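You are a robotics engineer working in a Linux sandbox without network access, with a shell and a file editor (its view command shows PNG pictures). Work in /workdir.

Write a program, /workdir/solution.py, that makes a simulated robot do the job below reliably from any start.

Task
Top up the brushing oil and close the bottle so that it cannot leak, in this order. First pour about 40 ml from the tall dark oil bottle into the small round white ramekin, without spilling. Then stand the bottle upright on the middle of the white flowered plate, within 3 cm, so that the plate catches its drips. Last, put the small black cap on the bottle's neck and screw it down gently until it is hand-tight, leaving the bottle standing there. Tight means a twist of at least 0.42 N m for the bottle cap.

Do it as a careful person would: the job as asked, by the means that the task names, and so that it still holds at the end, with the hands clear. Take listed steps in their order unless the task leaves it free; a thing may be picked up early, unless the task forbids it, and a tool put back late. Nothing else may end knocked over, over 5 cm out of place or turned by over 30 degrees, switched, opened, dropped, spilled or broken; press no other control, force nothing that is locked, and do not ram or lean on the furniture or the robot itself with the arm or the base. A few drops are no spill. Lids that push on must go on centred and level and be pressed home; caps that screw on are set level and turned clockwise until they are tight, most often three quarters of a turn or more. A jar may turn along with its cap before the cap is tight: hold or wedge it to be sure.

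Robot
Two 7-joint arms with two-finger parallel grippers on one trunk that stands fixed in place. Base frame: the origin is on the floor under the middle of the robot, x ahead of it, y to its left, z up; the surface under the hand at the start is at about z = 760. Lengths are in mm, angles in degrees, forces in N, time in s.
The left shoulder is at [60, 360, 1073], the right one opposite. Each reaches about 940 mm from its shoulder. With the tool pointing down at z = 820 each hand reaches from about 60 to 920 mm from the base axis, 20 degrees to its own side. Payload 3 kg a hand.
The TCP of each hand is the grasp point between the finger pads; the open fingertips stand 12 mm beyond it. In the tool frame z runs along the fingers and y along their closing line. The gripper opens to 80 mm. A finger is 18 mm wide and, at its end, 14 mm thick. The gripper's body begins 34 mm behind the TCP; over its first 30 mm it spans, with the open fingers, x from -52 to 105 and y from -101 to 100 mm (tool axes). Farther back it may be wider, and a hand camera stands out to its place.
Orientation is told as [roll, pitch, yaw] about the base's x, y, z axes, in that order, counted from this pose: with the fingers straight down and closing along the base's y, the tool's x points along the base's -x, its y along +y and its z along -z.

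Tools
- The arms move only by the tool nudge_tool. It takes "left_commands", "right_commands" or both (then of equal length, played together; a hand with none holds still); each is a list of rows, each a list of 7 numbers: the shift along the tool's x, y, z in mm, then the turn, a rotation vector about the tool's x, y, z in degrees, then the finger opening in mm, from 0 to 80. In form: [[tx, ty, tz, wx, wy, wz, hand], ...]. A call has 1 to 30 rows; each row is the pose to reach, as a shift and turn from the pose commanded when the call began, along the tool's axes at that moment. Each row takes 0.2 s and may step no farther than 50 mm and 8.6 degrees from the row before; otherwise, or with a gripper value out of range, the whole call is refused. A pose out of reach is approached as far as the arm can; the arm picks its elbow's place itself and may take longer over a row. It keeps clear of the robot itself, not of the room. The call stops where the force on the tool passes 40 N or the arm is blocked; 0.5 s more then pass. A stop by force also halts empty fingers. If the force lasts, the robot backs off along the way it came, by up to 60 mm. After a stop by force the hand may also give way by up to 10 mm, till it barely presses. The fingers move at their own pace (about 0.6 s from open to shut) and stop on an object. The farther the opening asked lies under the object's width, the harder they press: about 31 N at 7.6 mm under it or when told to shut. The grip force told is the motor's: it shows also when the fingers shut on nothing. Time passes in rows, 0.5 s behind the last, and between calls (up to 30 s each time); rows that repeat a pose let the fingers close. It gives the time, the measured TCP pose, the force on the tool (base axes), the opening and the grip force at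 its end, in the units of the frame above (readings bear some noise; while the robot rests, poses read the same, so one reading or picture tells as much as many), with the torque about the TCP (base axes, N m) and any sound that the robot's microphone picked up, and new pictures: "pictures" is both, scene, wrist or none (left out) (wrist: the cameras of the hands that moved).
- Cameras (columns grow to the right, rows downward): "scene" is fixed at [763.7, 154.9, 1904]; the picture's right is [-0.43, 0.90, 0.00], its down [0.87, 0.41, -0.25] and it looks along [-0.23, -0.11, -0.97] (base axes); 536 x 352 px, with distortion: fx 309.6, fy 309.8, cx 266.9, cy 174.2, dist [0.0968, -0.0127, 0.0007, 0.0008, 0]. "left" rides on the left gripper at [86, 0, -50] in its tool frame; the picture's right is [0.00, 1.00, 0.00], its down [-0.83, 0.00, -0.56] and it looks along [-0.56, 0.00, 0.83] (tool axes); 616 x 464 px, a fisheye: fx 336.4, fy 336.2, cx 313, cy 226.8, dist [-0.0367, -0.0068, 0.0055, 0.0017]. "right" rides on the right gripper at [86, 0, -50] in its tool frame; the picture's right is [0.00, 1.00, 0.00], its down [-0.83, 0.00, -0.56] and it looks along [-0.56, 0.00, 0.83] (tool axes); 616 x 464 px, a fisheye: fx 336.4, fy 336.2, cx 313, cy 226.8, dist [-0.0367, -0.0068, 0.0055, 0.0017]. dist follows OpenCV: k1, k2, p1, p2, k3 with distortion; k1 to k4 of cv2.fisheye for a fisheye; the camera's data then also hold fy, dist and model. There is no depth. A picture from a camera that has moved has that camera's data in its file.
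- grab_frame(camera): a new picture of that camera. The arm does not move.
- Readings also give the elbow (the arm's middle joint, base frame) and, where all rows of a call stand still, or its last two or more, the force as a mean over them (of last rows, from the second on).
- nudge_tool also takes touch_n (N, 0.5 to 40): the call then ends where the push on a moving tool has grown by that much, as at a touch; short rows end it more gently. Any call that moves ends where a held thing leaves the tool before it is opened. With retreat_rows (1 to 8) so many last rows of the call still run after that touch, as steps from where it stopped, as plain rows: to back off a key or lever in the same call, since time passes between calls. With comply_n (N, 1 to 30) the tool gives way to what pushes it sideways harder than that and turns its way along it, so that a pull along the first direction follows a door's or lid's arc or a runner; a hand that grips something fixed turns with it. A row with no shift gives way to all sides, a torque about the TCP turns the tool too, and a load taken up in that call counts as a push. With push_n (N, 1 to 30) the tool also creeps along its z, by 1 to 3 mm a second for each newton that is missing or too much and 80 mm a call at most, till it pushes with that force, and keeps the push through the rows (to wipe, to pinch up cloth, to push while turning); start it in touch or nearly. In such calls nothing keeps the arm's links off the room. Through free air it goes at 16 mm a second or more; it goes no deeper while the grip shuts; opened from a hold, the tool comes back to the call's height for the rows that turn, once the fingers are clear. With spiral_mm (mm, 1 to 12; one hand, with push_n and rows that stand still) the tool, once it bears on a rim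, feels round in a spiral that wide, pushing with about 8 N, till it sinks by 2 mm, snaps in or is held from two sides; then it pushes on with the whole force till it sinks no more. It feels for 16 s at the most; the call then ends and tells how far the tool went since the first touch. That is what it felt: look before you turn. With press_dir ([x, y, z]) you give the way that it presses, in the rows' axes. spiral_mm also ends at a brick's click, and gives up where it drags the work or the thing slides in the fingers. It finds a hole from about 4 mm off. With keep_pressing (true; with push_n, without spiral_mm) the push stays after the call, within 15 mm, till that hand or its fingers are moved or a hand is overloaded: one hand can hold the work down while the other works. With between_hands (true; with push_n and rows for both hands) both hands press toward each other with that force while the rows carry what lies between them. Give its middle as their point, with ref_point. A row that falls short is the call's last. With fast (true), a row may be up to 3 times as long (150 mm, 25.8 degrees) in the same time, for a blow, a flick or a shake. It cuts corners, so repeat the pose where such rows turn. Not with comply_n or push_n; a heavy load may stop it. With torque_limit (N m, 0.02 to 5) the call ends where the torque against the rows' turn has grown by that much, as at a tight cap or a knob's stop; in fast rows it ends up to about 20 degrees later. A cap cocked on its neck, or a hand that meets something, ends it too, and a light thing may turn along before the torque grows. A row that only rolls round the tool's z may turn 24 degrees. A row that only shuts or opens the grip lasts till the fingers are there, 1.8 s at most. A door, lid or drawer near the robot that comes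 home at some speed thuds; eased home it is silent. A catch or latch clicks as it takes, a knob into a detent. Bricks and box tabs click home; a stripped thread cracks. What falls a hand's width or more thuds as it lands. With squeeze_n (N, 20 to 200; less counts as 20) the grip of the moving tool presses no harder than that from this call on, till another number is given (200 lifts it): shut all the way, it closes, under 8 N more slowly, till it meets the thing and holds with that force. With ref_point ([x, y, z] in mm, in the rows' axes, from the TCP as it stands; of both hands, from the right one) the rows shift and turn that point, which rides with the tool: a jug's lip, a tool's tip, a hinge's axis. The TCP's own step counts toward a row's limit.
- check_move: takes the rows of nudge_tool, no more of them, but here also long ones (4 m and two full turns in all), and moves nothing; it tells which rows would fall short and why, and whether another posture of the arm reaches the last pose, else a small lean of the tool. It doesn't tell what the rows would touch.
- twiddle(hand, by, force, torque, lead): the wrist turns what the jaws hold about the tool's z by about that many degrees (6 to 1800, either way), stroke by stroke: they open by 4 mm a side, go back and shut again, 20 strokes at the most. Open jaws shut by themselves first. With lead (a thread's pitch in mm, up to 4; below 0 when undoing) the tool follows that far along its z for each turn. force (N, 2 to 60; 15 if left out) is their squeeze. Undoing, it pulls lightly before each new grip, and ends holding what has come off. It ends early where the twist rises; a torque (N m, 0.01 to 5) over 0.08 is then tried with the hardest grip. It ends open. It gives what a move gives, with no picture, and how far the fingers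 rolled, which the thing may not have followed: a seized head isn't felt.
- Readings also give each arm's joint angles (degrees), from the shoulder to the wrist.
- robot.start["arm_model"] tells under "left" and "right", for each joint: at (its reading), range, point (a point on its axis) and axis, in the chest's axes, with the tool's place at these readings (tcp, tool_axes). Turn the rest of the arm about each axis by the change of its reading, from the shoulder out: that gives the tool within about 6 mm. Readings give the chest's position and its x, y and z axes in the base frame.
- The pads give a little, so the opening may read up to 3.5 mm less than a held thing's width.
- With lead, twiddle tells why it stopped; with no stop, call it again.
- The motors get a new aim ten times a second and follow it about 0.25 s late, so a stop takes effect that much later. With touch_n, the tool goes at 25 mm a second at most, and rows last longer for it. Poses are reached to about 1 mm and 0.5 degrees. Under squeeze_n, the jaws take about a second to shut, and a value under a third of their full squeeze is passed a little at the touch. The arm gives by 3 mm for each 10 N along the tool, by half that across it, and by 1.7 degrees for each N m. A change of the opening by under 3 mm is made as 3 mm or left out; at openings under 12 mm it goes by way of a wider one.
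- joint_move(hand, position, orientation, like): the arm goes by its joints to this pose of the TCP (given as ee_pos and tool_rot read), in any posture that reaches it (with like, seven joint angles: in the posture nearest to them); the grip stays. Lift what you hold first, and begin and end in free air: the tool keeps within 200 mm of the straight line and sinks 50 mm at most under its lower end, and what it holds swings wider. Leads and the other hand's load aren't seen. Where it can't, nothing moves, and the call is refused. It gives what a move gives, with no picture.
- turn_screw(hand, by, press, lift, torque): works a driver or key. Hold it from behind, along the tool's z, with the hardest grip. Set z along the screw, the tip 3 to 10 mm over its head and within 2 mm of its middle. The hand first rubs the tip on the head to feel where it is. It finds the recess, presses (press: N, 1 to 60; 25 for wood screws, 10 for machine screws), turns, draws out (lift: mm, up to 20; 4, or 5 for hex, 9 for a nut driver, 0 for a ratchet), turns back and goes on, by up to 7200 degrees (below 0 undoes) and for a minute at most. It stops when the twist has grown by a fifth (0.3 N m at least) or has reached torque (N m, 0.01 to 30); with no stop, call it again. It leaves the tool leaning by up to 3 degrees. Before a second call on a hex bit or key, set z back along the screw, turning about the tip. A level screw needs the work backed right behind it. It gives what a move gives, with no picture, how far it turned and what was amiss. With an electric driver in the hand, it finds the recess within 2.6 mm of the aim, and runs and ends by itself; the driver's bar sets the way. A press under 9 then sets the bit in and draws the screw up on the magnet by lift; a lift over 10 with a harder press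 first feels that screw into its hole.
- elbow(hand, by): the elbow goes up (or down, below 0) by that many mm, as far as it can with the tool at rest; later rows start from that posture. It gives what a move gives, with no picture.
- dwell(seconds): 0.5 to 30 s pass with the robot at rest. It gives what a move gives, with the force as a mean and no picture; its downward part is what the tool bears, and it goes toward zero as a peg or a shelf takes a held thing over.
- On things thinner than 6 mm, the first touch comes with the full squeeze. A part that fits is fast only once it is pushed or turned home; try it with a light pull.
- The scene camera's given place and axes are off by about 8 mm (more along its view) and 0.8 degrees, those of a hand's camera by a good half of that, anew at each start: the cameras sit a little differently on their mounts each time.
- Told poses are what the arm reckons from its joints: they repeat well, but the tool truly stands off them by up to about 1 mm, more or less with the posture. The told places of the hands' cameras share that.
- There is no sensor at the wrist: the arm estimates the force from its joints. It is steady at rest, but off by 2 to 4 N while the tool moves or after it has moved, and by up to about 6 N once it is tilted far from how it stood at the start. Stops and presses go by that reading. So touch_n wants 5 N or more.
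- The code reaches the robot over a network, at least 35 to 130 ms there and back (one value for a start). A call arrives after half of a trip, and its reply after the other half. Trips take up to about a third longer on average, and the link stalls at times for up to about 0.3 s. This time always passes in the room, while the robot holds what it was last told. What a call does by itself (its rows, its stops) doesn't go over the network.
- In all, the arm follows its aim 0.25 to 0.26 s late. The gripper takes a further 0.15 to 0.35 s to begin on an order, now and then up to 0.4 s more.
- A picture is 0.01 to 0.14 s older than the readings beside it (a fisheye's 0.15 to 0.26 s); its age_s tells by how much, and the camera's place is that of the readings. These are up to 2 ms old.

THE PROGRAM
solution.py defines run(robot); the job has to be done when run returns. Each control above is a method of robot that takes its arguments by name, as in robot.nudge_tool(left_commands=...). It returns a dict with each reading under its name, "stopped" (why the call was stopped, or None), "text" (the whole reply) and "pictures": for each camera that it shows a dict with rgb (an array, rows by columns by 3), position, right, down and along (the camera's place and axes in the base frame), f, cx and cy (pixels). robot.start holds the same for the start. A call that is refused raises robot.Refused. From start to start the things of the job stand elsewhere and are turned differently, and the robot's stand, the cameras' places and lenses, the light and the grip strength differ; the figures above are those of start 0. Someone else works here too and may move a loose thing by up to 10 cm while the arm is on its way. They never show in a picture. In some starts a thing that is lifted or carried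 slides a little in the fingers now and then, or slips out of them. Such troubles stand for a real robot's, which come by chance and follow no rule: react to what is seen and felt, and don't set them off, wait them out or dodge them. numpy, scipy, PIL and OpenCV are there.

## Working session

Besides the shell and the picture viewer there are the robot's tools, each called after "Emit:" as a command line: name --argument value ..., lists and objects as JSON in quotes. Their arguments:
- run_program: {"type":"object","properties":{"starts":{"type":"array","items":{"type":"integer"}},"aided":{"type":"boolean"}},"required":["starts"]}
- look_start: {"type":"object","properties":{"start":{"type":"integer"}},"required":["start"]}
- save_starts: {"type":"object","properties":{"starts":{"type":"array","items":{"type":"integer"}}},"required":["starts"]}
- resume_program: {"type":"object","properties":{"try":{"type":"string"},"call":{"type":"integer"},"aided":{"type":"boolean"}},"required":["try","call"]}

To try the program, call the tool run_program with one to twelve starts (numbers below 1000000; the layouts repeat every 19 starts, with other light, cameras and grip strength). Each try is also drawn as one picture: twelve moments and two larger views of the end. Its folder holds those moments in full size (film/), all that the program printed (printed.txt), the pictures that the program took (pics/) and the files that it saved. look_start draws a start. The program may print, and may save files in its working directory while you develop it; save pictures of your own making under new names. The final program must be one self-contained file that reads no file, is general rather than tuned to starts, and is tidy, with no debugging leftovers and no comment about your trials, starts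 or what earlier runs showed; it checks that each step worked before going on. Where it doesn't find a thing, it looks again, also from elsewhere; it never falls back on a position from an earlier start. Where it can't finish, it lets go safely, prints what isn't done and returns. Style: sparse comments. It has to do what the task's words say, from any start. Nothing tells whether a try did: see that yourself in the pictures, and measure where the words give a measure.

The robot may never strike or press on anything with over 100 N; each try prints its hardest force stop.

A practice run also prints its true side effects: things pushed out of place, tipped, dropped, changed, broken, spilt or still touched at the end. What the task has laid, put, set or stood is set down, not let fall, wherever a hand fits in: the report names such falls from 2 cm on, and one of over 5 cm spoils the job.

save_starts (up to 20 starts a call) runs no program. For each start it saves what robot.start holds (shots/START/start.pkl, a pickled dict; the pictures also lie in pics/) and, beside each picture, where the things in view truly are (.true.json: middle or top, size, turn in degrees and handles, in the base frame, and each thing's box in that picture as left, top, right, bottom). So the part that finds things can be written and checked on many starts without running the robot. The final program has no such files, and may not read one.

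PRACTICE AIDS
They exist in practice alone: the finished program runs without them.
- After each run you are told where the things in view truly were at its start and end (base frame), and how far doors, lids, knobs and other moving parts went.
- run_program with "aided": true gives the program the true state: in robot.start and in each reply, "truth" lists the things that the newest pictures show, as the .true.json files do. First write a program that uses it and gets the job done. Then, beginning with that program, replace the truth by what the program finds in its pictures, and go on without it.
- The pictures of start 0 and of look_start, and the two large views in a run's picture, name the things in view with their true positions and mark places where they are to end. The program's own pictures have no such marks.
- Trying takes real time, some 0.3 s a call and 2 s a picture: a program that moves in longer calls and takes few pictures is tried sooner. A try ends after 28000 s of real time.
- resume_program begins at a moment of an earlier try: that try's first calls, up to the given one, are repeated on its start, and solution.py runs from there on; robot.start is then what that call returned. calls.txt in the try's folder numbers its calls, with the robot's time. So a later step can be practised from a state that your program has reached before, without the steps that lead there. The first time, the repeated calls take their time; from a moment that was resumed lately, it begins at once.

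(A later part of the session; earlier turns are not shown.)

```bash
cd /workdir && ls && wc -l src/*.py && cat src/a_head.py src/b_view.py src/c_find.py
```

```text
__pycache__
bak
dev
pics
runs
shots
solution.py
src
start0
tmp
  107 src/a_head.py
  178 src/b_view.py
  207 src/c_find.py
  139 src/d_arm.py
  248 src/e_rig.py
  122 src/f_routes.py
  677 src/g_job.py
 1678 total
"""Pour 40 ml of oil into the ramekin, stand the bottle on the plate and screw its cap on.

One hand carries and holds the bottle. The other watches it, reads the oil level and works the cap.
Lengths are in mm and angles in degrees, in the base frame unless a name says otherwise.
"""
import itertools
import warnings
from collections import namedtuple
from contextlib import suppress

import cv2
import numpy as np
from scipy import ndimage
from scipy.optimize import least_squares
from scipy.spatial.distance import cdist
from scipy.spatial.transform import Rotation

HANDS = ("left", "right")
OTHER = {"left": "right", "right": "left"}
UP = np.array([0.0, 0.0, 1.0])
NO_BALLS = np.zeros((0, 4))
TABLE = 760.0
AREA = ((100.0, 1100.0), (-750.0, 550.0))


class Unfinished(Exception):
    pass


class Halted(Unfinished):
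    pass


# ---------------------------------------------------------------- geometry

def turn(axis, degrees):
    return Rotation.from_euler(axis, degrees, degrees=True).as_matrix()


def from_rotvec(degrees):
    return Rotation.from_rotvec(np.asarray(degrees, float), degrees=True).as_matrix()


def to_rotvec(R):
    return Rotation.from_matrix(R).as_rotvec(degrees=True)


def norm(v):
    return np.linalg.norm(v, axis=-1)


def unit(v):
    return v / np.maximum(norm(v), 1e-9)[..., None]


def bearing(v):
    return float(np.degrees(np.arctan2(v[1], v[0])))


def toward(degrees):
    return turn("z", degrees)[:, 0]


def wrap(degrees, period=360.0):
    return (degrees + period / 2) % period - period / 2


def at_height(p, z):
    return np.array([p[0], p[1], z], float)


def downward(yaw=0.0, pitch=0.0):
    return turn("z", yaw) @ turn("y", pitch) @ np.diag([-1.0, 1.0, -1.0])


def sideways(heading):
    """Fingers level and pointing along the heading, camera on top."""
    return turn("z", heading) @ np.array([[0.0, 0.0, 1.0], [0.0, -1.0, 0.0], [1.0, 0.0, 0.0]])


def tool_pose(readings, hand):
    R = Rotation.from_euler("xyz", readings[f"{hand}_tool_rot"], degrees=True).as_matrix() @ downward()
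    return np.array(readings[f"{hand}_ee_pos"], float), R


def ring(centre, radius, angles):
    a = np.radians(angles)
    return np.asarray(centre, float) + radius * np.stack([np.cos(a), np.sin(a), 0 * a], -1)


def grid(step, z, area=AREA):
    x, y = np.meshgrid(np.arange(*area[0], step), np.arange(*area[1], step), indexing="ij")
    return np.stack([x, y, np.full_like(x, z)], -1)


def around(p, reach):
    return (p[0] - reach, p[0] + reach), (p[1] - reach, p[1] + reach)


def blocked(eyes, points, balls, spare=0.0):
    """Which points are hidden from each eye by balls (x, y, z, radius), other than balls close before them."""
    sights, centres = points - eyes[..., None, :], balls[:, :3] - eyes[..., None, :]
    along = unit(sights) @ np.swapaxes(centres, -1, -2)
    before = (along > 0) & (along < norm(sights)[..., None] - spare)
    return (before & (norm(centres)[..., None, :] ** 2 - along ** 2 < balls[:, 3] ** 2)).any(-1)


# ---------------------------------------------------------------- cameras

class View:
    """A picture with its camera; mount is that camera's shared correction (turn, shift)."""

    def __init__(self, name, picture, mount, readings, blockers=NO_BALLS):
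        self.name, self.mount, self.blockers = name, mount, blockers
        self.tool = tool_pose(readings, name) if name in HANDS else None
        self.opening = readings.get(f"{name}_gripper_width")
        self.rgb = np.asarray(picture["rgb"]).astype(np.float32)
        self.told_place = np.array(picture["position"], float)
        self.told_axes = Rotation.from_matrix(
            np.array([picture[k] for k in ("right", "down", "along")], float).T).as_matrix()
        self.focal = np.array([picture["f"], picture.get("fy", picture["f"])], float)
        self.middle = np.array([picture["cx"], picture["cy"]], float)
        self.fisheye = picture.get("model") == "fisheye"
        self.dist = np.zeros(5)
        self.dist[:len(picture.get("dist", []))] = picture.get("dist", [])
        self.clear = self._clear_mask(self.opening)
        self.shades = {}

    def frame(self):
        return self.told_place + self.told_axes @ self.mount[3:], self.told_axes @ from_rotvec(self.mount[:3])

    @property
    def place(self):
        return self.frame()[0]

    def _pixels(self, local):
        x, y, z = np.moveaxis(local, -1, 0)
        k = self.dist
        if self.fisheye:
            r = np.maximum(np.hypot(x, y), 1e-9)
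            t = np.arctan2(r, z)
            t2 = t * t
            scale = t * (1 + t2 * (k[0] + t2 * (k[1] + t2 * (k[2] + t2 * k[3])))) / r
            u, v = x * scale, y * scale
        else:
            z = np.maximum(z, 0.6 * np.hypot(x, y) + 1e-9)
            x, y = x / z, y / z
            r2 = x * x + y * y
            scale = 1 + r2 * (k[0] + r2 * (k[1] + r2 * k[4]))
            u = x * scale + 2 * k[2] * x * y + k[3] * (r2 + 2 * x * x)
            v = y * scale + k[2] * (r2 + 2 * y * y) + 2 * k[3] * x * y
        return np.stack([u, v], -1) * self.focal + self.middle

    def project(self, points):
        place, axes = self.frame()
        return self._pixels((np.asarray(points, float) - place) @ axes)

    def local_rays(self, pixels):
        flat = ((np.asarray(pixels, float) - self.middle) / self.focal).reshape(-1, 1, 2)
        if self.fisheye:
            xy = cv2.fisheye.undistortPoints(flat, np.eye(3), self.dist[:4])
        else:
            xy = cv2.undistortPoints(flat, np.eye(3), self.dist)
        return unit(np.c_[xy[:, 0], np.ones(len(xy))])

    def _clear_mask(self, opening):
        """Pixels that show the room, not the lens's dark corners or the camera's own hand."""
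        rows, cols = self.rgb.shape[:2]
        mask = np.zeros((rows, cols), np.uint8)
        mask[3:-3, 3:-3] = 1
        if self.name in HANDS:
            v, u = np.mgrid[:rows, :cols]
            mask[np.hypot(u - self.middle[0], v - self.middle[1]) > self.focal[0]] = 0
            blocks = [((-12, 12), (side * (opening / 2 - 7), side * (opening / 2 + 19)), (-12, 17)) for side in (-1, 1)]
            blocks += [((-13, 15), (side * (opening / 2 - 3), side * (opening / 2 + 31)), (-40, -8)) for side in (-1, 1)]
            blocks += [((-20, 20), (y, y + 20), (-60, -29)) for y in range(-110, 110, 20)]
            for block in blocks:
                corners = (np.array(list(itertools.product(*block))) - LENS) @ LENS_AXES
                cv2.fillConvexPoly(mask, cv2.convexHull(self._pixels(corners).astype(np.int32)), 0)
        return mask.astype(np.float32)

    def sample(self, image, pixels):
        """Values of an image at pixels of any shape, and whether each lies in clear view."""
        shape = pixels.shape[:-1]
        count = int(np.prod(shape))
        where = np.zeros((count // 1024 + 1, 1024, 2), np.float32)
        where.reshape(-1, 2)[:count] = np.clip(pixels.reshape(-1, 2), -50, 5000)
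        values, clear = (cv2.remap(i, where, None, cv2.INTER_LINEAR) for i in (image, self.clear))
        values = values.reshape(-1, *image.shape[2:])[:count].reshape(*shape, *image.shape[2:])
        return values, clear.ravel()[:count].reshape(shape) > 0.99

    def look_up(self, image, points):
        return self.sample(image, self.project(points))

    def shaded(self, shade, blur):
        if (shade, blur) not in self.shades:
            self.shades[shade, blur] = cv2.GaussianBlur(shade(self), (0, 0), blur)
        return self.shades[shade, blur]

    def shows(self, local):
        return self.sample(self.clear, self._pixels(local))[1]


LENS = np.array([86.0, 0.0, -50.0])
LENS_AXES = turn("y", -34.2) @ turn("z", 90)
PAD_CORNER = (8.8, 9.4, -5.6)


def peak(values):
    """Index of the largest value, refined between its neighbours."""
    i = int(np.clip(np.argmax(values), 1, len(values) - 2))
    a, b, c = values[i - 1:i + 2]
    return i + float(np.clip(0.5 * (a - c) / min(a - 2 * b + c, -1e-9), -1, 1))


def pad_corners(view):
    """Rays to the outer rear corners of the black pads and their known places, in camera axes."""
    p, R = view.tool
    light = np.log(view.rgb.mean(2) + 8)
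    step, rays, places = 0.25, [], []
    offsets = np.arange(-24, 24, step)
    dz, dy = np.meshgrid(offsets, offsets, indexing="ij")

    def mean_over(image, ys, zs):
        box = ((dy > ys[0]) & (dy < ys[1]) & (dz > zs[0]) & (dz < zs[1])).astype(np.float32)
        return cv2.filter2D(image, -1, box / box.sum())

    for side in (-1, 1):
        def place(y, z):
            local = np.broadcast_arrays(PAD_CORNER[0], side * (view.opening / 2 + PAD_CORNER[1] + y), PAD_CORNER[2] + z)
            return p + np.stack(local, -1) @ R.T

        flat = view.look_up(light, place(dy, dz))[0]
        pad = mean_over(flat, (-6, -0.5), (1, 12))
        rough = np.sqrt(np.maximum(mean_over(flat * flat, (-6, -0.5), (1, 12)) - pad * pad, 0))
        beside, behind = mean_over(flat, (0.5, 3.5), (1, 12)) - pad, mean_over(flat, (-3, 2), (-3, -0.5)) - pad
        score = np.minimum(beside, behind) + 0.3 * (beside + behind) - 2 * rough - 9 * (np.hypot(dy, dz) > 17)
        i, j = np.unravel_index(np.argmax(score), score.shape)
        if score[i, j] < 0.15:
            return None
        y, z, fine = offsets[j], offsets[i], np.arange(-2.5, 2.5, 0.1)
        for _ in range(2):
            across = view.look_up(view.rgb, place(y + fine[:, None], z + np.arange(2, 10)))[0].mean((1, 2))
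            y += fine[0] + 0.1 * peak(ndimage.gaussian_filter1d(across, 3, order=1))
            along = view.look_up(view.rgb, place(y + np.arange(-3.5, -0.9, 0.5), z + fine[:, None]))[0].mean((1, 2))
            z += fine[0] + 0.1 * peak(-ndimage.gaussian_filter1d(along, 3, order=1))
        rays.append(view.local_rays(view.project(place(y, z)))[0])
        places.append((place(0, 0) - view.told_place) @ view.told_axes)
    return np.array(rays), np.array(places)


def agreed_corners(views):
    """The pad corners on which most pictures of one hand agree."""
    found = np.array([c for c in map(pad_corners, views) if c is not None])
    if len(found) < 2:
        return None
    rays = []
    for seen in found[:, 0].transpose(1, 0, 2):
        agree = norm(seen[:, None] - seen) < 0.006
        best = agree[np.argmax(agree.sum(1))]
        if best.sum() < 2:
            return None
        rays.append(seen[best].mean(0))
    return np.array(rays), found[:, 1].mean(0)


def fit_mounts(mounts, corners, fits=()):
    """Corrects the hand cameras, so that they agree with the pads and with each other on things seen."""
    spread = np.tile([0.35] * 3 + [3.0] * 3, 2)

    def residuals(x):
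        out = [x[:12] / spread]
        for hand, mount in zip(HANDS, x[:12].reshape(2, 6)):
            mounts[hand][:] = mount
            if corners[hand]:
                rays, places = corners[hand]
                out.append((unit(places - mount[3:]) @ from_rotvec(mount[:3]) - rays).ravel() / 0.0007)
        for fit, shift in zip(fits, x[12:].reshape(-1, 2)):
            miss = fit.misses(fit.p + at_height(shift, 0), fit.R)
            out.append(0.6 * np.sign(miss) * np.sqrt(np.log1p((miss / 1.5) ** 2)))
        return np.concatenate(out)

    residuals(least_squares(residuals, np.r_[mounts["left"], mounts["right"], np.zeros(2 * len(fits))]).x)


# ---------------------------------------------------------------- finding things

def darkness(view):
    """High for black things, also where they shine; low for wood and for other colours."""
    red, green, blue = view.rgb.transpose(2, 0, 1)
    return -np.log(np.max([red - 0.5 * blue, blue - 0.6 * red, green - 0.6 * blue], axis=0) + 15)


def paleness(view):
    return np.log(view.rgb[..., 2] + 60)


class Solid:
    """A stack of rounded squares, each given as (height, half width, corner radius)."""

    def __init__(self, sections, shade):
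        sections = np.array(sections, float)
        rows = [[sections[0, 0], 1, 1]]
        for a, b in zip(sections, sections[1:]):
            rows.extend(np.linspace(a, b, int(np.ceil(norm(b - a) / 5)), endpoint=False))
        z, half, corner = np.array(rows + [sections[-1], [sections[-1, 0], 1, 1]]).T[..., None]
        flat = np.linspace(-1, 1, 10)[1:-1] if (half > corner).any() else []
        quarter = [((1, 0, 0), (1, y, 0)) for y in flat] + [(toward(a), (1, 1, 0)) for a in np.arange(3, 90, 6)]
        u, side = np.concatenate([np.array(quarter) @ turn("z", a).T for a in range(0, 360, 90)]).transpose(1, 0, 2)
        self.mesh = (half - corner)[..., None] * side + corner[..., None] * u + z[..., None] * UP
        rise = unit(np.diff(self.mesh, axis=0))
        rise = np.concatenate([rise[:1], rise[1:] + rise[:-1], rise[-1:]])
        self.normals = unit(np.cross(np.cross(UP, u), rise))
        self.shade = shade

    def outline(self, view, p, R):
        """Points of the outer outline in the solid's axes, with their pixels and outward ways."""
        facing = (self.normals * unit((view.place - p) @ R - self.mesh)).sum(-1, keepdims=True)
        table = np.concatenate([self.mesh, self.normals, facing], -1)
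        found = []
        for a, b in ((table, np.roll(table, 1, 1)), (table[1:], table[:-1])):
            cross = a[..., 6] * b[..., 6] < 0
            a, b = a[cross], b[cross]
            mix = a + (b - a) * (a[:, 6:] / (a[:, 6:] - b[:, 6:]))
            for middle, edge in ((a, b), (b, a)):
                on_end = norm(middle[:, :2]) < 2
                mix[on_end, :3] = edge[on_end, :3]
            found.append(mix)
        found = np.concatenate(found)
        pixels = view.project(found[:, :3] @ R.T + p)
        outward = unit(view.project((found[:, :3] + 0.2 * found[:, 3:6]) @ R.T + p) - pixels)
        filled = np.zeros(view.clear.shape, np.float32)
        rings = np.clip(view.project(self.mesh @ R.T + p), -3000, 3000).round().astype(np.int32)
        for i in range(len(rings) - 1):
            cv2.fillConvexPoly(filled, cv2.convexHull(rings[i:i + 2].reshape(-1, 2)), 1)
        inside, clear = view.sample(filled, pixels + 2.5 * outward)
        keep = np.flatnonzero(clear & (inside < 0.5) & ~blocked(view.place, found[:, :3] @ R.T + p, view.blockers))
        keep = keep[np.unique(np.round(pixels[keep] / 1.5), axis=0, return_index=True)[1]]
        return found[keep, :3], pixels[keep], outward[keep]


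BOTTLE = Solid([(0, 25, 9), (1.5, 28, 12), (5, 29, 12), (210, 29, 12), (220, 28.4, 13), (230, 26.2, 16), (238, 22.5, 18),
                (245, 17.8, 17), (251, 15, 15), (259, 13.8, 13.8), (286, 13.3, 13.3), (288, 15.1, 15.1),
                (291.5, 15.1, 15.1), (293, 13.4, 13.4), (304.5, 13.4, 13.4), (305.7, 12.3, 12.3)], darkness)
CAP = Solid([(0, 16.3, 16.3), (0.3, 16.6, 16.6), (17, 16.6, 16.6), (18, 15.8, 15.8)], darkness)
MILL = Solid([(0, 27.5, 27.5), (20, 27.5, 27.5), (70, 24, 24), (125, 25, 25), (155, 26, 26), (168, 17, 17)], darkness)
RIM = Solid([(42.5, 43.5, 43.5), (43.6, 44.8, 44.8), (44.9, 44.8, 44.8), (46, 43.5, 43.5)], paleness)
PLATE = Solid([(15, 93.5, 93.5), (16, 95, 95), (17, 95, 95), (18, 93.5, 93.5)], paleness)
BOTTLE_HEIGHT, CAP_HEIGHT, CAP_RADIUS, RIM_HEIGHT, PLATE_FLOOR = 306.0, 18.0, 16.6, 46.0, 5.0


class Fit:
    """Moves a solid, through place(x), until its outline lies on the edges in the views."""

    def __init__(self, solid, views, place, x, spread, reaches=(9, 5, 3, 3)):
        shades = [view.shaded(solid.shade, 0.7) for view in views]
        first = self.x = np.array(x, float)
        bounds = first - 3 * np.array(spread), first + 3 * np.array(spread)
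        for reach in reaches:
            self.edges = [(v, *self._edges(solid, v, shade, *place(self.x), reach)) for v, shade in zip(views, shades)]
            self.strong = np.concatenate([edges[4] for edges in self.edges])
            if self.strong.sum() < 10:
                self.support, self.count = 0.0, 0
                break
            self.x = least_squares(lambda x: np.r_[self.misses(*place(x)), (x - first) / spread], self.x,
                                   bounds=bounds, loss="cauchy", f_scale=reach / 4, x_scale=spread, max_nfev=8).x
            self.count = int((abs(self.misses(*place(self.x))) < 0.6 * reach).sum())
            self.support = self.count / len(self.strong)
        self.p, self.R = place(self.x)

    def misses(self, p, R):
        return np.concatenate([((view.project(points @ R.T + p) - target) * outward).sum(1)
                               for view, points, target, outward, _ in self.edges])[self.strong]

    @staticmethod
    def _edges(solid, view, shade, p, R, reach):
        points, pixels, outward = solid.outline(view, p, R)
        zoom = np.maximum(260 / norm(points @ R.T + p - view.place), 1)[:, None]
        steps = np.arange(-reach - 1, reach + 1.1, 0.25)
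        values, clear = view.sample(shade, pixels[:, None] + steps[:, None] * (zoom * outward)[:, None])
        fall = (values[:, :-8] - values[:, 8:]) * clear[:, :-8] * clear[:, 8:]
        steps = steps[4:-4]
        best = np.argmax(fall * (1 - 0.3 * (steps / reach) ** 4), axis=1)
        strong = fall[np.arange(len(best)), best] > 0.09
        return points, pixels + steps[best, None] * zoom * outward, outward / zoom, strong


def standing(z, yaw=0.0):
    return lambda x: (at_height(x, z), turn("z", x[2] if len(x) > 2 else yaw))


def best_spots(score, points, count, apart):
    score, spots = score.copy(), []
    for _ in range(count):
        i = np.unravel_index(np.argmax(score), score.shape)
        spots.append((points[i], float(score[i])))
        score[norm(points - points[i]) < apart] = -9
    return spots


def disc_spots(views, shade, height, inner, outer, area, count=3):
    """Where a round patch stands out from all that surrounds it."""
    step = 2.5
    points = grid(step, TABLE + height, [(low - outer, high + outer) for low, high in area])
    ways = ring((0, 0, 0), -1 / step, np.arange(0, 360, 22.5))[:, :2]
    total, weight = np.zeros((2, len(ways), *points.shape[:2]), np.float32)
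    for view in views:
        values, clear = view.look_up(view.shaded(shade, 0.7), points)
        for k, way in enumerate(ways):
            a, b = (tuple(np.round(way * r).astype(int)) for r in (inner, outer))
            seen = np.roll(clear, a, (0, 1)) & np.roll(clear, b, (0, 1))
            total[k] += seen * np.clip(np.roll(values, a, (0, 1)) - np.roll(values, b, (0, 1)), -0.5, 0.6)
            weight[k] += seen
    contrast = np.sort(total / (weight + 0.25 * len(views)), axis=0)
    inside = (slice(int(outer / step), -int(outer / step)),) * 2
    return best_spots((contrast.mean(0) + contrast[2])[inside] / 2, points[inside], count, outer)


def fit_round(solid):
    return lambda views, p: Fit(solid, views, standing(p[2]), p[:2], [20, 20])


def fit_cap(views, p):
    """The cap may stand on either end or, once dropped, lie on its side."""
    def lying(x):
        return at_height(x, p[2] + CAP_RADIUS) - CAP_HEIGHT / 2 * toward(x[2]), turn("z", x[2]) @ turn("y", 90)

    fit = fit_round(CAP)(views, p)
    others = [Fit(CAP, views, lying, [*p[:2], heading], [20, 20, 30]) for heading in range(0, 180, 36) if fit.support < 0.9]
    return max([fit, *others], key=lambda other: other.support + 0.08 * (other is fit))


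def looks_hollow(view, cap):
    """An upturned cap shows a rim that is lighter than its inside."""
    rings = np.array([ring(cap + CAP_HEIGHT * UP, radius, range(0, 360, 10)) for radius in (11, 12, 14, 15)])
    light, clear = view.look_up(np.log(view.rgb.mean(2) + 10), rings)
    print("  hollow", round(np.percentile(light[2:].max(0) - light[:2].min(0), 25), 2), round(norm(view.place - cap)))
    return clear.all() and np.percentile(light[2:].max(0) - light[:2].min(0), 25) > 0.13


def best_fit(fitter, views, spots, least):
    fits = [(fitter(views, at_height(p, TABLE)), score) for p, score in spots if score > 0.12]
    fits = [(fit.support * score, fit) for fit, score in fits if fit.support > least and fit.count >= 25]
    return max(fits, key=lambda f: f[0])[1] if fits else None


def find_plate(views, area=AREA):
    return best_fit(fit_round(PLATE), views, disc_spots(views, paleness, 17, 89, 102, area), 0.5)


def find_ramekin(views, area=AREA):
    return best_fit(fit_round(RIM), views, disc_spots(views, paleness, 45, 41.5, 51, area), 0.55)


def find_cap(views, area=AREA):
    return best_fit(fit_cap, views, disc_spots(views, darkness, 12, 9, 27, area, 5), 0.7)


def column_spots(views, rungs, area, count):
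    """Where something dark stands upright; rungs are (height, distance that lies beside it)."""
    points = grid(8.0, TABLE, area)
    total, weight = np.zeros((2, *points.shape[:2]), np.float32)
    for view in views:
        shade = view.shaded(darkness, 1.5)
        across = unit(np.cross(UP, points - view.place))
        for height, beside in rungs:
            values, clear = view.look_up(shade, np.stack([points + height * UP + k * beside * across for k in (0, -1, 1)]))
            seen = clear.all(0)
            total += seen * np.clip(values[0] - values[1:].max(0), -0.3, 0.7)
            weight += seen
    return best_spots(total / (weight + 0.3 * len(rungs) * len(views)), points, count, 50)


def fit_bottle(views, p):
    fits = [Fit(BOTTLE, views, standing(p[2]), [*p[:2], yaw], [30, 30, 60], (12, 6, 3, 2)) for yaw in (0, 22, 45, 67)]
    return max(fits, key=lambda fit: fit.support)


def find_bottle(views, area=AREA):
    rungs = [(h, 48) for h in (25, 80, 135, 200)] + [(h, 25) for h in (268, 280, 292)]
    for p, score in column_spots(views, rungs, area, 2):
        fit = fit_bottle(views, p)
        if score > 0.2 and fit.support > 0.5 and fit.count > 60:
            return fit
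    return None


def find_mill(views, bottle):
    spots = column_spots(views, [(h, 42) for h in (40, 80, 120, 150)], AREA, 5)
    return best_fit(fit_round(MILL), views, [(p, 1.0) for p, _ in spots if norm((p - bottle)[:2]) > 55], 0.55)
```

```bash
cd /workdir && cat src/d_arm.py src/e_rig.py src/f_routes.py
```

```text
# ---------------------------------------------------------------- arms and free space

HAND_BALLS = np.array([(0, 0, z, 47) for z in (-245, -200, -155, -115)]
                      + [(0, y, -66, 35) for y in (-72, -36, 0, 36, 72)]
                      + [(-28, 0, -68, 28), (55, 0, -80, 22), (98, 0, -67, 34)], float)
FINGER_BALLS = np.array([(0, side * y, z, 15) for side in (-1, 1) for y, z in ((46, 0), (56, -24))], float)


class Arm:
    """Kinematics for many postures at once. Like the robot, solve() takes the least joint motion."""

    def __init__(self, start, hand):
        model = start["arm_model"][hand]
        chest, axes = np.array(start["chest position"]), np.array(start["chest axes"])
        self.at = np.array(model["at"])
        self.low, self.high = np.array(model["range"]).T
        self.points = np.array(model["point"]) @ axes + chest
        self.axes = unit(np.array(model["axis"]) @ axes)
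        self.tcp = np.array(model["tcp"]) @ axes + chest
        self.R = Rotation.from_matrix((np.array(model["tool_axes"]) @ axes).T).as_matrix()
        self.skew = np.cross(np.eye(3), self.axes[:, None])
        self.shoulder, self.mirror = self.points[0], -1 if hand == "left" else 1

    def forward(self, q):
        angles = np.radians(np.atleast_2d(q) - self.at)[..., None, None]
        R, t = np.tile(np.eye(3), (len(angles), 1, 1)), 0.0
        points, axes = np.empty((2, len(angles), 7, 3))
        for i, K in enumerate(self.skew):
            points[:, i], axes[:, i] = R @ self.points[i] + t, R @ self.axes[i]
            R = R @ (np.eye(3) + np.sin(angles[:, i]) * K + (1 - np.cos(angles[:, i])) * (K @ K))
            t = points[:, i] - R @ self.points[i]
        return R @ self.tcp + t, R @ self.R, points, axes

    def solve(self, q, p, R, steps=3):
        q = np.atleast_2d(q).astype(float)
        for step in range(steps + 1):
            now_p, now_R, points, axes = self.forward(q)
            error = np.c_[p - now_p, 300 * Rotation.from_matrix(R @ now_R.transpose(0, 2, 1)).as_rotvec()]
            if step == steps:
                return q, norm(error)
            J = np.concatenate([np.cross(axes, now_p[:, None] - points), 300 * axes], 2)
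            move = (J @ np.linalg.solve(J.transpose(0, 2, 1) @ J + 100 * np.eye(6), error[..., None]))[..., 0]
            move *= 0.4 / np.maximum(abs(move).max(1, keepdims=True), 0.4)
            q = np.clip(q + np.degrees(move), self.low, self.high)

    def postures(self, p, R, now, tries):
        """Distinct ways to reach the poses with the shoulder forward, and which pose each one reaches."""
        low, high = self.low.copy(), self.high.copy()
        low[:3], high[:3] = (-90, -30, -80), (90, 80, 80)
        seeds = np.random.default_rng(0).uniform(low, high, (len(p), tries, 7))
        seeds[:, :2] = now, self.at
        which = np.repeat(np.arange(len(p)), tries)
        q, error = self.solve(seeds.reshape(-1, 7), p[which], R[which], 35)
        good = (error < 1) & (abs(q[:, 0]) < 125) & (abs(q[:, 2]) < 125)
        q, which = q[good], which[good]
        distinct = np.unique(np.c_[which, np.round(q / 12)], axis=0, return_index=True)[1]
        return q[distinct], which[distinct]

    def margin(self, q):
        """Degrees left before a joint's end, a straight elbow or a wrist folded onto the forearm."""
        return np.min([np.minimum(q - self.low, self.high - q).min(1), q[:, 3] - 30, 160 - q[:, 5]], axis=0)

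    def balls(self, q, carried=FINGER_BALLS):
        """Balls (x, y, z, radius) that cover the arm, the hand and what it carries."""
        p, R, points, axes = self.forward(q)
        elbow, wrist = points[:, 3], points[:, 4]
        fore = axes[:, 4] * np.sign((axes[:, 4] * (wrist - elbow)).sum(1, keepdims=True))
        links = [(points[:, 2] + k * (points[:, 1] - points[:, 2]), 68) for k in (0.2, 0.5)]
        links += [(elbow + k * axes[:, 3], 62) for k in (-50, 50)]
        links += [(wrist - back * fore + self.mirror * aside * axes[:, 5], radius) for back, aside, radius in
                  ((330, 0, 62), (260, 0, 62), (200, 20, 62), (140, 75, 45), (80, 85, 45), (0, 72, 62), (0, 0, 52))]
        on_tool = np.r_[HAND_BALLS, carried]
        centres = np.concatenate([np.stack([c for c, _ in links], 1), p[:, None] + on_tool[:, :3] @ R.transpose(0, 2, 1)], 1)
        radii = np.r_[[r for _, r in links], on_tool[:, 3]]
        return np.dstack([centres, np.broadcast_to(radii, centres.shape[:2])])


def gap_between(balls, others):
    gaps = (cdist(balls[..., :3].reshape(-1, 3), others[:, :3]) - others[:, 3]).min(1, initial=999.0)
    return (gaps.reshape(balls.shape[:2]) - balls[..., 3]).min(1)


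class Clutter:
    """What stands on the table: posts (radius, height) for the things found, and for all else
    a height map carved out of what the views show as bare wood."""

    POSTS = {"bottle": [(36, 238), (16, 311)], "ramekin": [(45, 46)], "plate": [(95, 18)], "cap": [(17, 18)],
             "mill": [(28, 160), (17, 170), (7, 180)]}
    SPACING = np.array([10.0, 10.0, 5.0])
    DISH_HEIGHT, UNSEEN_HEIGHT = 90.0, 350.0

    def __init__(self, views, places):
        self.places, self.views = places, []
        cells = grid(self.SPACING[0], TABLE)
        self.corner, self.levels = cells[0, 0], np.arange(10, self.DISH_HEIGHT + 1, 10)
        self.voxels = cells[:, :, None] + self.levels[:, None] * UP
        self.bare = np.zeros(self.voxels.shape[:3], bool)
        for name, p in places.items():
            self.bare[norm(cells[..., :2] - p[:2]) < self.POSTS[name][0][0] + 14] = True
        self.carve(views)

    def carve(self, views):
        self.views += views
        for view in views:
            red, green, blue = cv2.blur(view.rgb, (3, 3)).transpose(2, 0, 1)
            wood = (green < 0.72 * red) & (blue < 0.62 * red) & (red > 45)
            values, clear = view.look_up(cv2.erode(wood.astype(np.float32), np.ones((5, 5))), self.voxels)
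            self.bare |= clear & (values > 0.6)
        filled = ~self.bare
        for level in range(1, len(self.levels)):
            filled[..., level] &= ndimage.binary_dilation(filled[..., level - 1])
        self.heights = (filled * self.levels).max(2)
        self.heights[:, 0] = self.UNSEEN_HEIGHT
        free = np.arange(0, 500, self.SPACING[2]) > self.heights[..., None]
        self.distance = ndimage.distance_transform_edt(free, sampling=self.SPACING)

    def gap(self, balls, skip=()):
        index = np.moveaxis((balls[..., :3] - self.corner) / self.SPACING, -1, 0)
        distance = ndimage.map_coordinates(self.distance, index, order=1, mode="nearest")
        for name, p in self.places.items():
            if name not in skip:
                aside = norm(balls[..., :2] - p[:2])
                for radius, height in self.POSTS[name]:
                    above = balls[..., 2] - TABLE - height
                    distance = np.minimum(distance, np.hypot(np.maximum(aside - radius, 0), np.maximum(above, 0)))
        return (distance - balls[..., 3]).min(-1)

    def bare_spots(self, spots):
        """The spots that some view showed as even wood, and where nothing stands now."""
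        discs = spots[:, None] + np.concatenate([ring((0, 0, 0), radius, range(0, 360, 15)) for radius in range(6, 50, 7)])
        seen = [view.look_up(cv2.GaussianBlur(view.rgb[..., 1], (0, 0), 1.5), discs) for view in self.views]
        even = np.any([clear.all(1) & (np.ptp(np.log(green + 30), axis=1) < 0.2) for green, clear in seen], axis=0)
        return spots[even & (self.gap(np.c_[spots + 45 * UP, np.full(len(spots), 42)][:, None], ["cap"]) > 0)]

    def tall_things(self):
        return np.array([(*(p + z * UP), radius) for name, p in self.places.items() for radius, height in self.POSTS[name]
                         for z in range(30, height - radius, 25)]).reshape(-1, 4)


# ---------------------------------------------------------------- planning and moving

class Hold:
    """How a tool sits on a thing. A thing's state is its place and its (azimuth, tilt, spin)."""

    def __init__(self, offset, R, shape=NO_BALLS, fingers=FINGER_BALLS):
        self.offset, self.R, self.shape, self.fingers = np.array(offset, float), R, shape, fingers
        self.balls = np.r_[fingers, np.c_[(shape[:, :3] - offset) @ R, shape[:, 3]]]

    def tool(self, states):
        states = np.asarray(states, float)
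        R = Rotation.from_euler("ZYZ", states[..., 3:], degrees=True).as_matrix()
        return states[..., :3] + R @ self.offset, R @ self.R

    def thing(self, p, R):
        return p - R @ self.R.T @ self.offset, R @ self.R.T

    def state(self, p, R):
        place, axes = self.thing(p, R)
        if axes[2, 2] > 0.996:
            return np.r_[place, bearing(axes[:, 0]), 0, 0]
        return np.r_[place, Rotation.from_matrix(axes).as_euler("ZYZ", degrees=True)]

    def refitted(self, p, R, place, axes):
        """The same hold, with the tool at (p, R) and the thing at (place, axes)."""
        return Hold((p - place) @ axes, axes.T @ R, self.shape, self.fingers)


# A leg's routes(state) lists (waypoint states, price), each with the same number of waypoints.
# Its judge(path) adds a price for the joints that the arm goes through.
Leg = namedtuple("Leg", "routes hold skip others judge", defaults=((), NO_BALLS, lambda path: 0.0))
Plan = namedtuple("Plan", "cost joints state routes paths")
HOPELESS = 1000.0


class Rig:
    def __init__(self, robot):
        self.robot, self.now, self.clutter = robot, robot.start, None
        self.arms = {hand: Arm(robot.start, hand) for hand in HANDS}
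        self.aims = {hand: self.pose(hand) for hand in HANDS}
        self.openings = dict.fromkeys(HANDS, 80.0)
        self.random = np.random.default_rng(0)
        self.mounts = {hand: np.zeros(6) for hand in HANDS}
        self.first_views = {hand: self.look(hand) for hand in HANDS}
        columns = [(*arm.shoulder[:2], arm.shoulder[2] + z, 92) for arm in self.arms.values() for z in (-300, -200, -100, 0)]
        self.body = np.array(columns + [(-90, 0, z, 70) for z in range(800, 1600, 100)])

    def pose(self, hand):
        return tool_pose(self.now, hand)

    def joints(self, hand):
        return np.array(self.now[f"{hand}_joint angles"], float)

    def width(self, hand):
        return self.now[f"{hand}_gripper_width"]

    def force(self, hand):
        return np.array(self.now[f"{hand}_contact_force"], float)

    def balls(self, hand, carried=FINGER_BALLS):
        return self.arms[hand].balls(self.joints(hand), carried)[0]

    def look(self, hand):
        picture = self.robot.grab_frame(camera=hand)["pictures"][hand]
        return View(hand, picture, self.mounts[hand], self.now, self.balls(OTHER[hand]))

    def strain(self, hand, q, carried=FINGER_BALLS, others=NO_BALLS, skip=()):
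        """Near 0 for a posture with room all round, 1 where it touches something or a joint's end."""
        balls = self.arms[hand].balls(q, carried)
        gaps = [self.clutter.gap(balls, skip), gap_between(balls[:, 5:], self.body),
                gap_between(balls, others) - 8, 2 * self.arms[hand].margin(q) - 2]
        return np.exp(-np.maximum(gaps, -80) / 12).sum(0)

    def follow(self, hand, q, routes, leg):
        """Predicts the joints along many routes at once, and rates each route."""
        steps = np.diff(routes, axis=1)
        counts = np.maximum(norm(steps[..., :3]) / 50, norm(steps[..., 3:]) / 15).max(0).astype(int) + 1
        path, worst, total = [q], np.zeros(len(q)), np.zeros(len(q))
        for i, count in enumerate(counts):
            for share in np.arange(1, count + 1) / count:
                live, q = np.flatnonzero(worst < 1.6), q.copy()
                if len(live):
                    q[live], error = self.arms[hand].solve(q[live], *leg.hold.tool(routes[live, i] + share * steps[live, i]))
                    strain = self.strain(hand, q[live], leg.hold.balls, leg.others, leg.skip) + (error / 4) ** 2
                    worst[live] = np.maximum(worst[live], strain)
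                    total[live] += strain / counts.sum() + 2e-5 * norm(q[live] - path[-1][live]) ** 2
                path.append(q)
        return np.where(worst < 1.6, worst + total, HOPELESS), np.stack(path, 1)

    def plan(self, hand, starts, legs, keep=8):
        """The best chain of routes from any of the starts (price, joints, state), or None."""
        plans = [Plan(price, q, state, (), ()) for price, q, state in starts]
        for leg in legs:
            options = [(plan, np.array(route), price) for plan in plans for route, price in leg.routes(plan.state)]
            if not options:
                return None
            costs, paths = self.follow(hand, np.array([o[0].joints for o in options]), np.array([o[1] for o in options]), leg)
            costs += [plan.cost + price for plan, _, price in options]
            order = np.argsort(costs)
            distinct = order[np.sort(np.unique(np.round(paths[order, -1] / 10), axis=0, return_index=True)[1])]
            plans = []
            for i in distinct[:6 * keep]:
                if costs[i] < (plans[-1].cost if len(plans) == keep else HOPELESS):
                    (before, route, _), path = options[i], paths[i]
                    plans.append(Plan(costs[i] + leg.judge(path), path[-1], route[-1], (*before.routes, route), (*before.paths, path)))
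                    plans = sorted((plan for plan in plans if plan.cost < HOPELESS), key=lambda plan: plan.cost)[:keep]
        return plans[0] if plans else None

    def starts(self, hand, states, hold, tries):
        q, which = self.arms[hand].postures(*hold.tool(states), self.joints(hand), tries)
        return list(zip(0.0005 * norm(q - self.joints(hand)), q, np.array(states)[which]))

    def way_to(self, hand, goal, others):
        """Joint waypoints through free air, or None. Two sets of random postures lead out from the two ends."""
        arm, now, rng = self.arms[hand], self.joints(hand), self.random
        limit = max(0.6, self.strain(hand, np.array([now, goal]), others=others).max() ** 0.4 + 0.02)

        def rate(a, b):
            strains = np.array([self.strain(hand, a + k * (b - a), others=others) for k in np.linspace(0.06, 1, 16)]) ** 0.4
            return norm(b - a) * (0.2 + strains.mean(0) + strains.max(0)) / 100 + HOPELESS * (strains.max(0) > limit)

        if rate(now, goal[None])[0] < 0.004 * norm(goal - now):
            return [goal]
        vias, costs = [], []
        for end in (now, goal):
            shares = rng.uniform(0, 1, (3, 150, 1))
            q = end + shares[0] ** 2 * (arm.at - end) + shares[1] * ((now + goal) / 2 - end)
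            q = np.clip(q + 45 * shares[2] * rng.normal(0, 1, q.shape), arm.low, arm.high)
            cost = rate(end, q)
            free = np.argsort(cost)[:max((cost < HOPELESS).sum(), 1)]
            chosen = rng.choice(free, 400)
            vias.append(q[chosen])
            costs.append(cost[chosen])
        costs = sum(costs) + rate(*vias)
        return [vias[0][np.argmin(costs)], vias[1][np.argmin(costs)], goal] if costs.min() < HOPELESS else None

    def travel(self, hand, way):
        """Goes by the joints, in pieces short enough to keep to the planned way."""
        for goal in way:
            first = self.joints(hand)
            count = int(np.ceil(abs(goal - first).max() / 35))
            for q in np.linspace(first, goal, count + 1)[1:]:
                p, R = (x[0] for x in self.arms[hand].forward(q)[:2])
                with warnings.catch_warnings():
                    warnings.simplefilter("ignore")
                    angles = Rotation.from_matrix(R @ downward().T).as_euler("xyz", degrees=True)
                stopped = self.call("joint_move", hand, position=p.tolist(), orientation=angles.tolist(), like=q.tolist())
                if stopped:
                    raise Halted(f"the {hand} arm was stopped: {stopped}")

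    def reach(self, hand, goals, others):
        """Takes an open hand to the first of the postures to which a free way is found."""
        for goal in np.repeat(goals, 2, axis=0):
            if way := self.openings[hand] and self.way_to(hand, goal, others):
                return self.travel(hand, way)
        raise Unfinished(f"the {hand} arm found no free way")

    def call(self, control, hand, **arguments):
        self.order(control, hand=hand, **arguments)
        self.aims[hand] = self.pose(hand)
        return self.now["stopped"]

    def order(self, control, **arguments):
        try:
            self.now = getattr(self.robot, control)(**arguments)
        except self.robot.Refused as refusal:
            raise Halted(f"a move was refused: {refusal}") from None

    def glide(self, hand, poses, step=30.0, swing=6.0, rest=2, opening=None, **options):
        """Goes in straight lines through the poses. With options, it tells why it stopped early."""
        if opening is not None:
            self.openings[hand] = float(opening)
        (p0, R0), queue, length = self.aims[hand], [], 0.0
        for p, R in poses:
            rotvec = to_rotvec(R0.T @ R)
            count = int(max(norm(p - p0) / step, norm(rotvec) / swing)) + 1
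            queue += [(p0 + k * (p - p0), R0 @ from_rotvec(k * rotvec)) for k in np.arange(1, count + 1) / count]
            p0, R0, length = p, R, length + norm(p - p0)
        queue += queue[-1:] * rest
        for first in range(0, len(queue), 30):
            p0, R0 = self.aims[hand]
            part = queue[first:first + 30]
            rows = [np.r_[(p - p0) @ R0, to_rotvec(R0.T @ R), self.openings[hand]].tolist() for p, R in part]
            self.order("nudge_tool", **{f"{hand}_commands": rows}, **options)
            self.aims[hand] = part[-1]
            short = norm(self.pose(hand)[0] - part[-1][0]) > 8 and "push_n" not in options
            if stopped := self.now["stopped"] or short and "it fell short":
                break
        if stopped or length > 100 or "push_n" in options:
            self.aims[hand] = self.pose(hand)
        if stopped and not options:
            raise Halted(f"the {hand} arm was stopped: {stopped}")
        return stopped

    def shift(self, hand, by, **options):
        p, R = self.aims[hand]
        return self.glide(hand, [(p + by, R)], **options)

    def grip(self, hand, opening):
        self.shift(hand, 0.0, opening=opening, rest=3)

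    def carry(self, hand, hold, route, **options):
        states = [route[0]]
        for a, b in zip(route, route[1:]):
            states.extend(np.linspace(a, b, int(norm((b - a)[3:]) / 11) + 2)[1:])
        return self.glide(hand, zip(*hold.tool(states)), **options)

    def rate_postures(self, hand, q, others):
        strain = self.strain(hand, q, others=others) ** 0.4
        return 1.5 * strain + 0.0005 * norm(q - self.joints(hand)) + HOPELESS * (strain > 0.7)

    def settle(self, hand, q, costs, standing_in_way):
        costs = costs + self.rate_postures(hand, q, standing_in_way)
        self.reach(hand, [q[i] for i in np.argsort(costs)[:8] if costs[i] < HOPELESS], standing_in_way)

    def park(self, hand, standing_in_way, coming=NO_BALLS):
        swings = np.array([(-out, -back, 0, 0, 0, 0, 0) for out in range(0, 70, 15) for back in (0, 15, 30)])
        q = self.arms[hand].at + swings
        self.settle(hand, q, norm(swings) / 500 + self.rate_postures(hand, q, coming), standing_in_way)


class Lookouts:
    """Postures from which a hand's camera looks at some points, from all round."""

    def __init__(self, rig, hand, points, zeniths, distances):
        self.rig, self.hand, self.points = rig, hand, points
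        choices = np.array(list(itertools.product(range(0, 360, 20), 180 - np.array(zeniths), range(0, 360, 45), distances)))
        sights = Rotation.from_euler("ZYZ", choices[:, :3], degrees=True).as_matrix()
        eyes, cameras = points.mean(0) - choices[:, 3:] * sights[..., 2], sights @ turn("x", -10)
        R = cameras @ LENS_AXES.T
        usable = np.flatnonzero(R[:, 2, 2] < -0.2)
        q, which = rig.arms[hand].postures((eyes - R @ LENS)[usable], R[usable], rig.joints(hand), 4)
        free = rig.rate_postures(hand, q, NO_BALLS) < HOPELESS
        which = usable[which[free]]
        self.q, self.eyes, self.azimuths = q[free], eyes[which], choices[which, 0]
        self.framed = rig.first_views[hand].shows((points - self.eyes[:, None]) @ cameras[which])
        self.prices = (choices[which, 3] - min(distances)) / 500

    def costs(self, swept, liking):
        """With the other arm going through the swept balls and ending in the last of them."""
        hidden = blocked(self.eyes, self.points, np.r_[swept[-1], self.rig.clutter.tall_things()], spare=60)
        prices = self.prices + liking(self.azimuths) + 4 * (hidden | ~self.framed).mean(1)
        return prices + self.rig.rate_postures(self.hand, self.q, swept.reshape(-1, 4))

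    def shun(self, eye):
        self.prices += 3 * (unit(self.eyes - self.points.mean(0)) @ unit(eye - self.points.mean(0)) > 0.9)


# ---------------------------------------------------------------- holds and routes

# The bottle's state is that of its middle, the cap's that of its foot.
MIDDLE = BOTTLE_HEIGHT / 2
BOTTLE_BALLS = np.array([(0, 0, z - MIDDLE, 36 if z < 230 else 17) for z in (25, 70, 115, 160, 205, 258, 292)])
KNUCKLE_BALLS = np.array([(0, y, -26, 12) for y in (-44, 44)], float)
BOTTLE_LIFT, OVER_CAP, OVER_NECK, SEAT_DEPTH = 125.0, 200.0, 360.0, 10.0
CAP_LEANS, TIPPING_LEANS, TIPPING_RAISE = (0, 10, -10, 18, -18, 26, -24, 34, 40, 46), (-32, 60), 20.0
POUR_TILTS, SAFE_TILT = np.array([66.0, 74.0, 82.0, 90.0, 98.0]), 48.0
FIRST_TURN = 100.0
WAY_OUT = ((0, 45), (15, 80), (80, 130))


def at_bottle(height, lean=6.0, shape=NO_BALLS):
    return Hold((-4, 0, height - MIDDLE), turn("y", lean) @ sideways(0), shape)


def at_cap(lean):
    return Hold((0, 0, 15 + abs(lean) / 12), downward(0, lean), fingers=KNUCKLE_BALLS)


# A low grip is near the balance point. The steadying one is as high as leaves room for the cap.
CARRY_HOLDS = [(at_bottle(134), 0.0), (at_bottle(147), 0.7)]
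STEADY = at_bottle(188, 0)


def upright(p, heading):
    return np.r_[p, heading, 0, 0]


def raised(state, by, back=0.0):
    return state + np.r_[by * UP - back * toward(state[3]), 0, 0, 0]


def turned(state, by):
    return state + np.array([0, 0, 0, by, 0, 0])


def single(*moves):
    """One route only: moves (up, back) from where it begins."""
    return lambda state: [([state] + [raised(state, *move) for move in moves], 0.0)]


def approach(state):
    """From above the bottle's top, down beside it, and in."""
    return [raised(state, up, back) for up, back in ((240, 130), *WAY_OUT[::-1], (0, 0))]


def pour_states(clutter, azimuth, spin):
    """The mouth stays just short of the ramekin's middle, as low as the bottle's body allows."""
    axes = Rotation.from_euler("ZY", [(azimuth, tilt) for tilt in POUR_TILTS], degrees=True).apply(UP)
    mouths = clutter.places["ramekin"] - 9 * toward(azimuth) + (RIM_HEIGHT + np.arange(40, 260, 4.0))[:, None] * UP
    middles = mouths[:, None] - MIDDLE * axes
    balls = middles[:, :, None] + BOTTLE_BALLS[:, 2:3] * axes[:, None]
    radii = np.broadcast_to(BOTTLE_BALLS[:, 3:], (*balls.shape[:-1], 1))
    lowest = np.argmax(clutter.gap(np.concatenate([balls, radii], -1), ["bottle"]) > 18, axis=0)
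    return np.array([np.r_[middles[k, i], azimuth, POUR_TILTS[i], spin] for i, k in enumerate(lowest)])


def above_ramekin(pour):
    return np.r_[at_height(pour[0], max(pour[0, 2], TABLE + BOTTLE_LIFT + 130)), pour[0, 3], SAFE_TILT, pour[0, 5]]


def crossings(state, goal):
    """Ways over the dishes to a goal, as (halfway state, whole turns added to the goal, price)."""
    for turns in range(-720, 721, 360):
        if abs((goal - state)[[3, 5]].sum() + turns) < 215:
            for tilt, up in ((SAFE_TILT / 2, 10), (SAFE_TILT - 5, 10), (SAFE_TILT / 2, 150)):
                halfway = raised((state + turned(goal, turns)) / 2, up)
                halfway[4] = tilt
                yield halfway, turns, up / 1000


def to_ramekin(clutter):
    pours = [pour_states(clutter, azimuth, spin) for azimuth in range(-180, 180, 20) for spin in (-40, 0, 40)]

    def routes(state):
        for pour in pours:
            high = (pour[-2, 2] - TABLE - RIM_HEIGHT - 40) / 40
            for halfway, turns, price in crossings(state, above_ramekin(pour)):
                yield [state, halfway, *turned([above_ramekin(pour), *pour], turns)], price + high + abs(pour[0, 5]) / 400
    return routes


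def tilt_back(clutter):
    def routes(state):
        pour = pour_states(clutter, state[3], state[5])
        yield [*pour[::-1], above_ramekin(pour)], 0.0
    return routes


def bottle_over(foot):
    def routes(state):
        for heading in range(-180, 180, 15):
            goal = upright(foot + (MIDDLE + BOTTLE_LIFT) * UP, heading)
            for halfway, turns, price in crossings(state, goal):
                yield [state, halfway, turned(goal, turns)], price
    return routes


def cap_ways(state, spot, heights, tip=0.0):
    """Straight up, across at one of the heights over the table while turning, and straight down."""
    for change, height in itertools.product(range(-180, 181, 20), heights):
        goal = np.r_[spot, state[3] + change, tip, 0]
        yield ([state, raised(state, TABLE + height - state[2]), raised(goal, TABLE + height - goal[2]), goal],
               abs(change) / 800 + (height - heights[0]) / 800)


def cap_onto(spot):
    return lambda state: cap_ways(state, spot, [OVER_NECK])


def first_turn(state):
    for back in range(-120, 241, 20):
        yield [state, turned(state, back), turned(state, back - FIRST_TURN)], abs(back) / 2000


def from_aside(heading, best):
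    """A price on a camera's azimuth that is least where it lies that many degrees to either side of the heading."""
    return lambda azimuths: ((abs(wrap(azimuths - heading)) - best) / 75) ** 2
```

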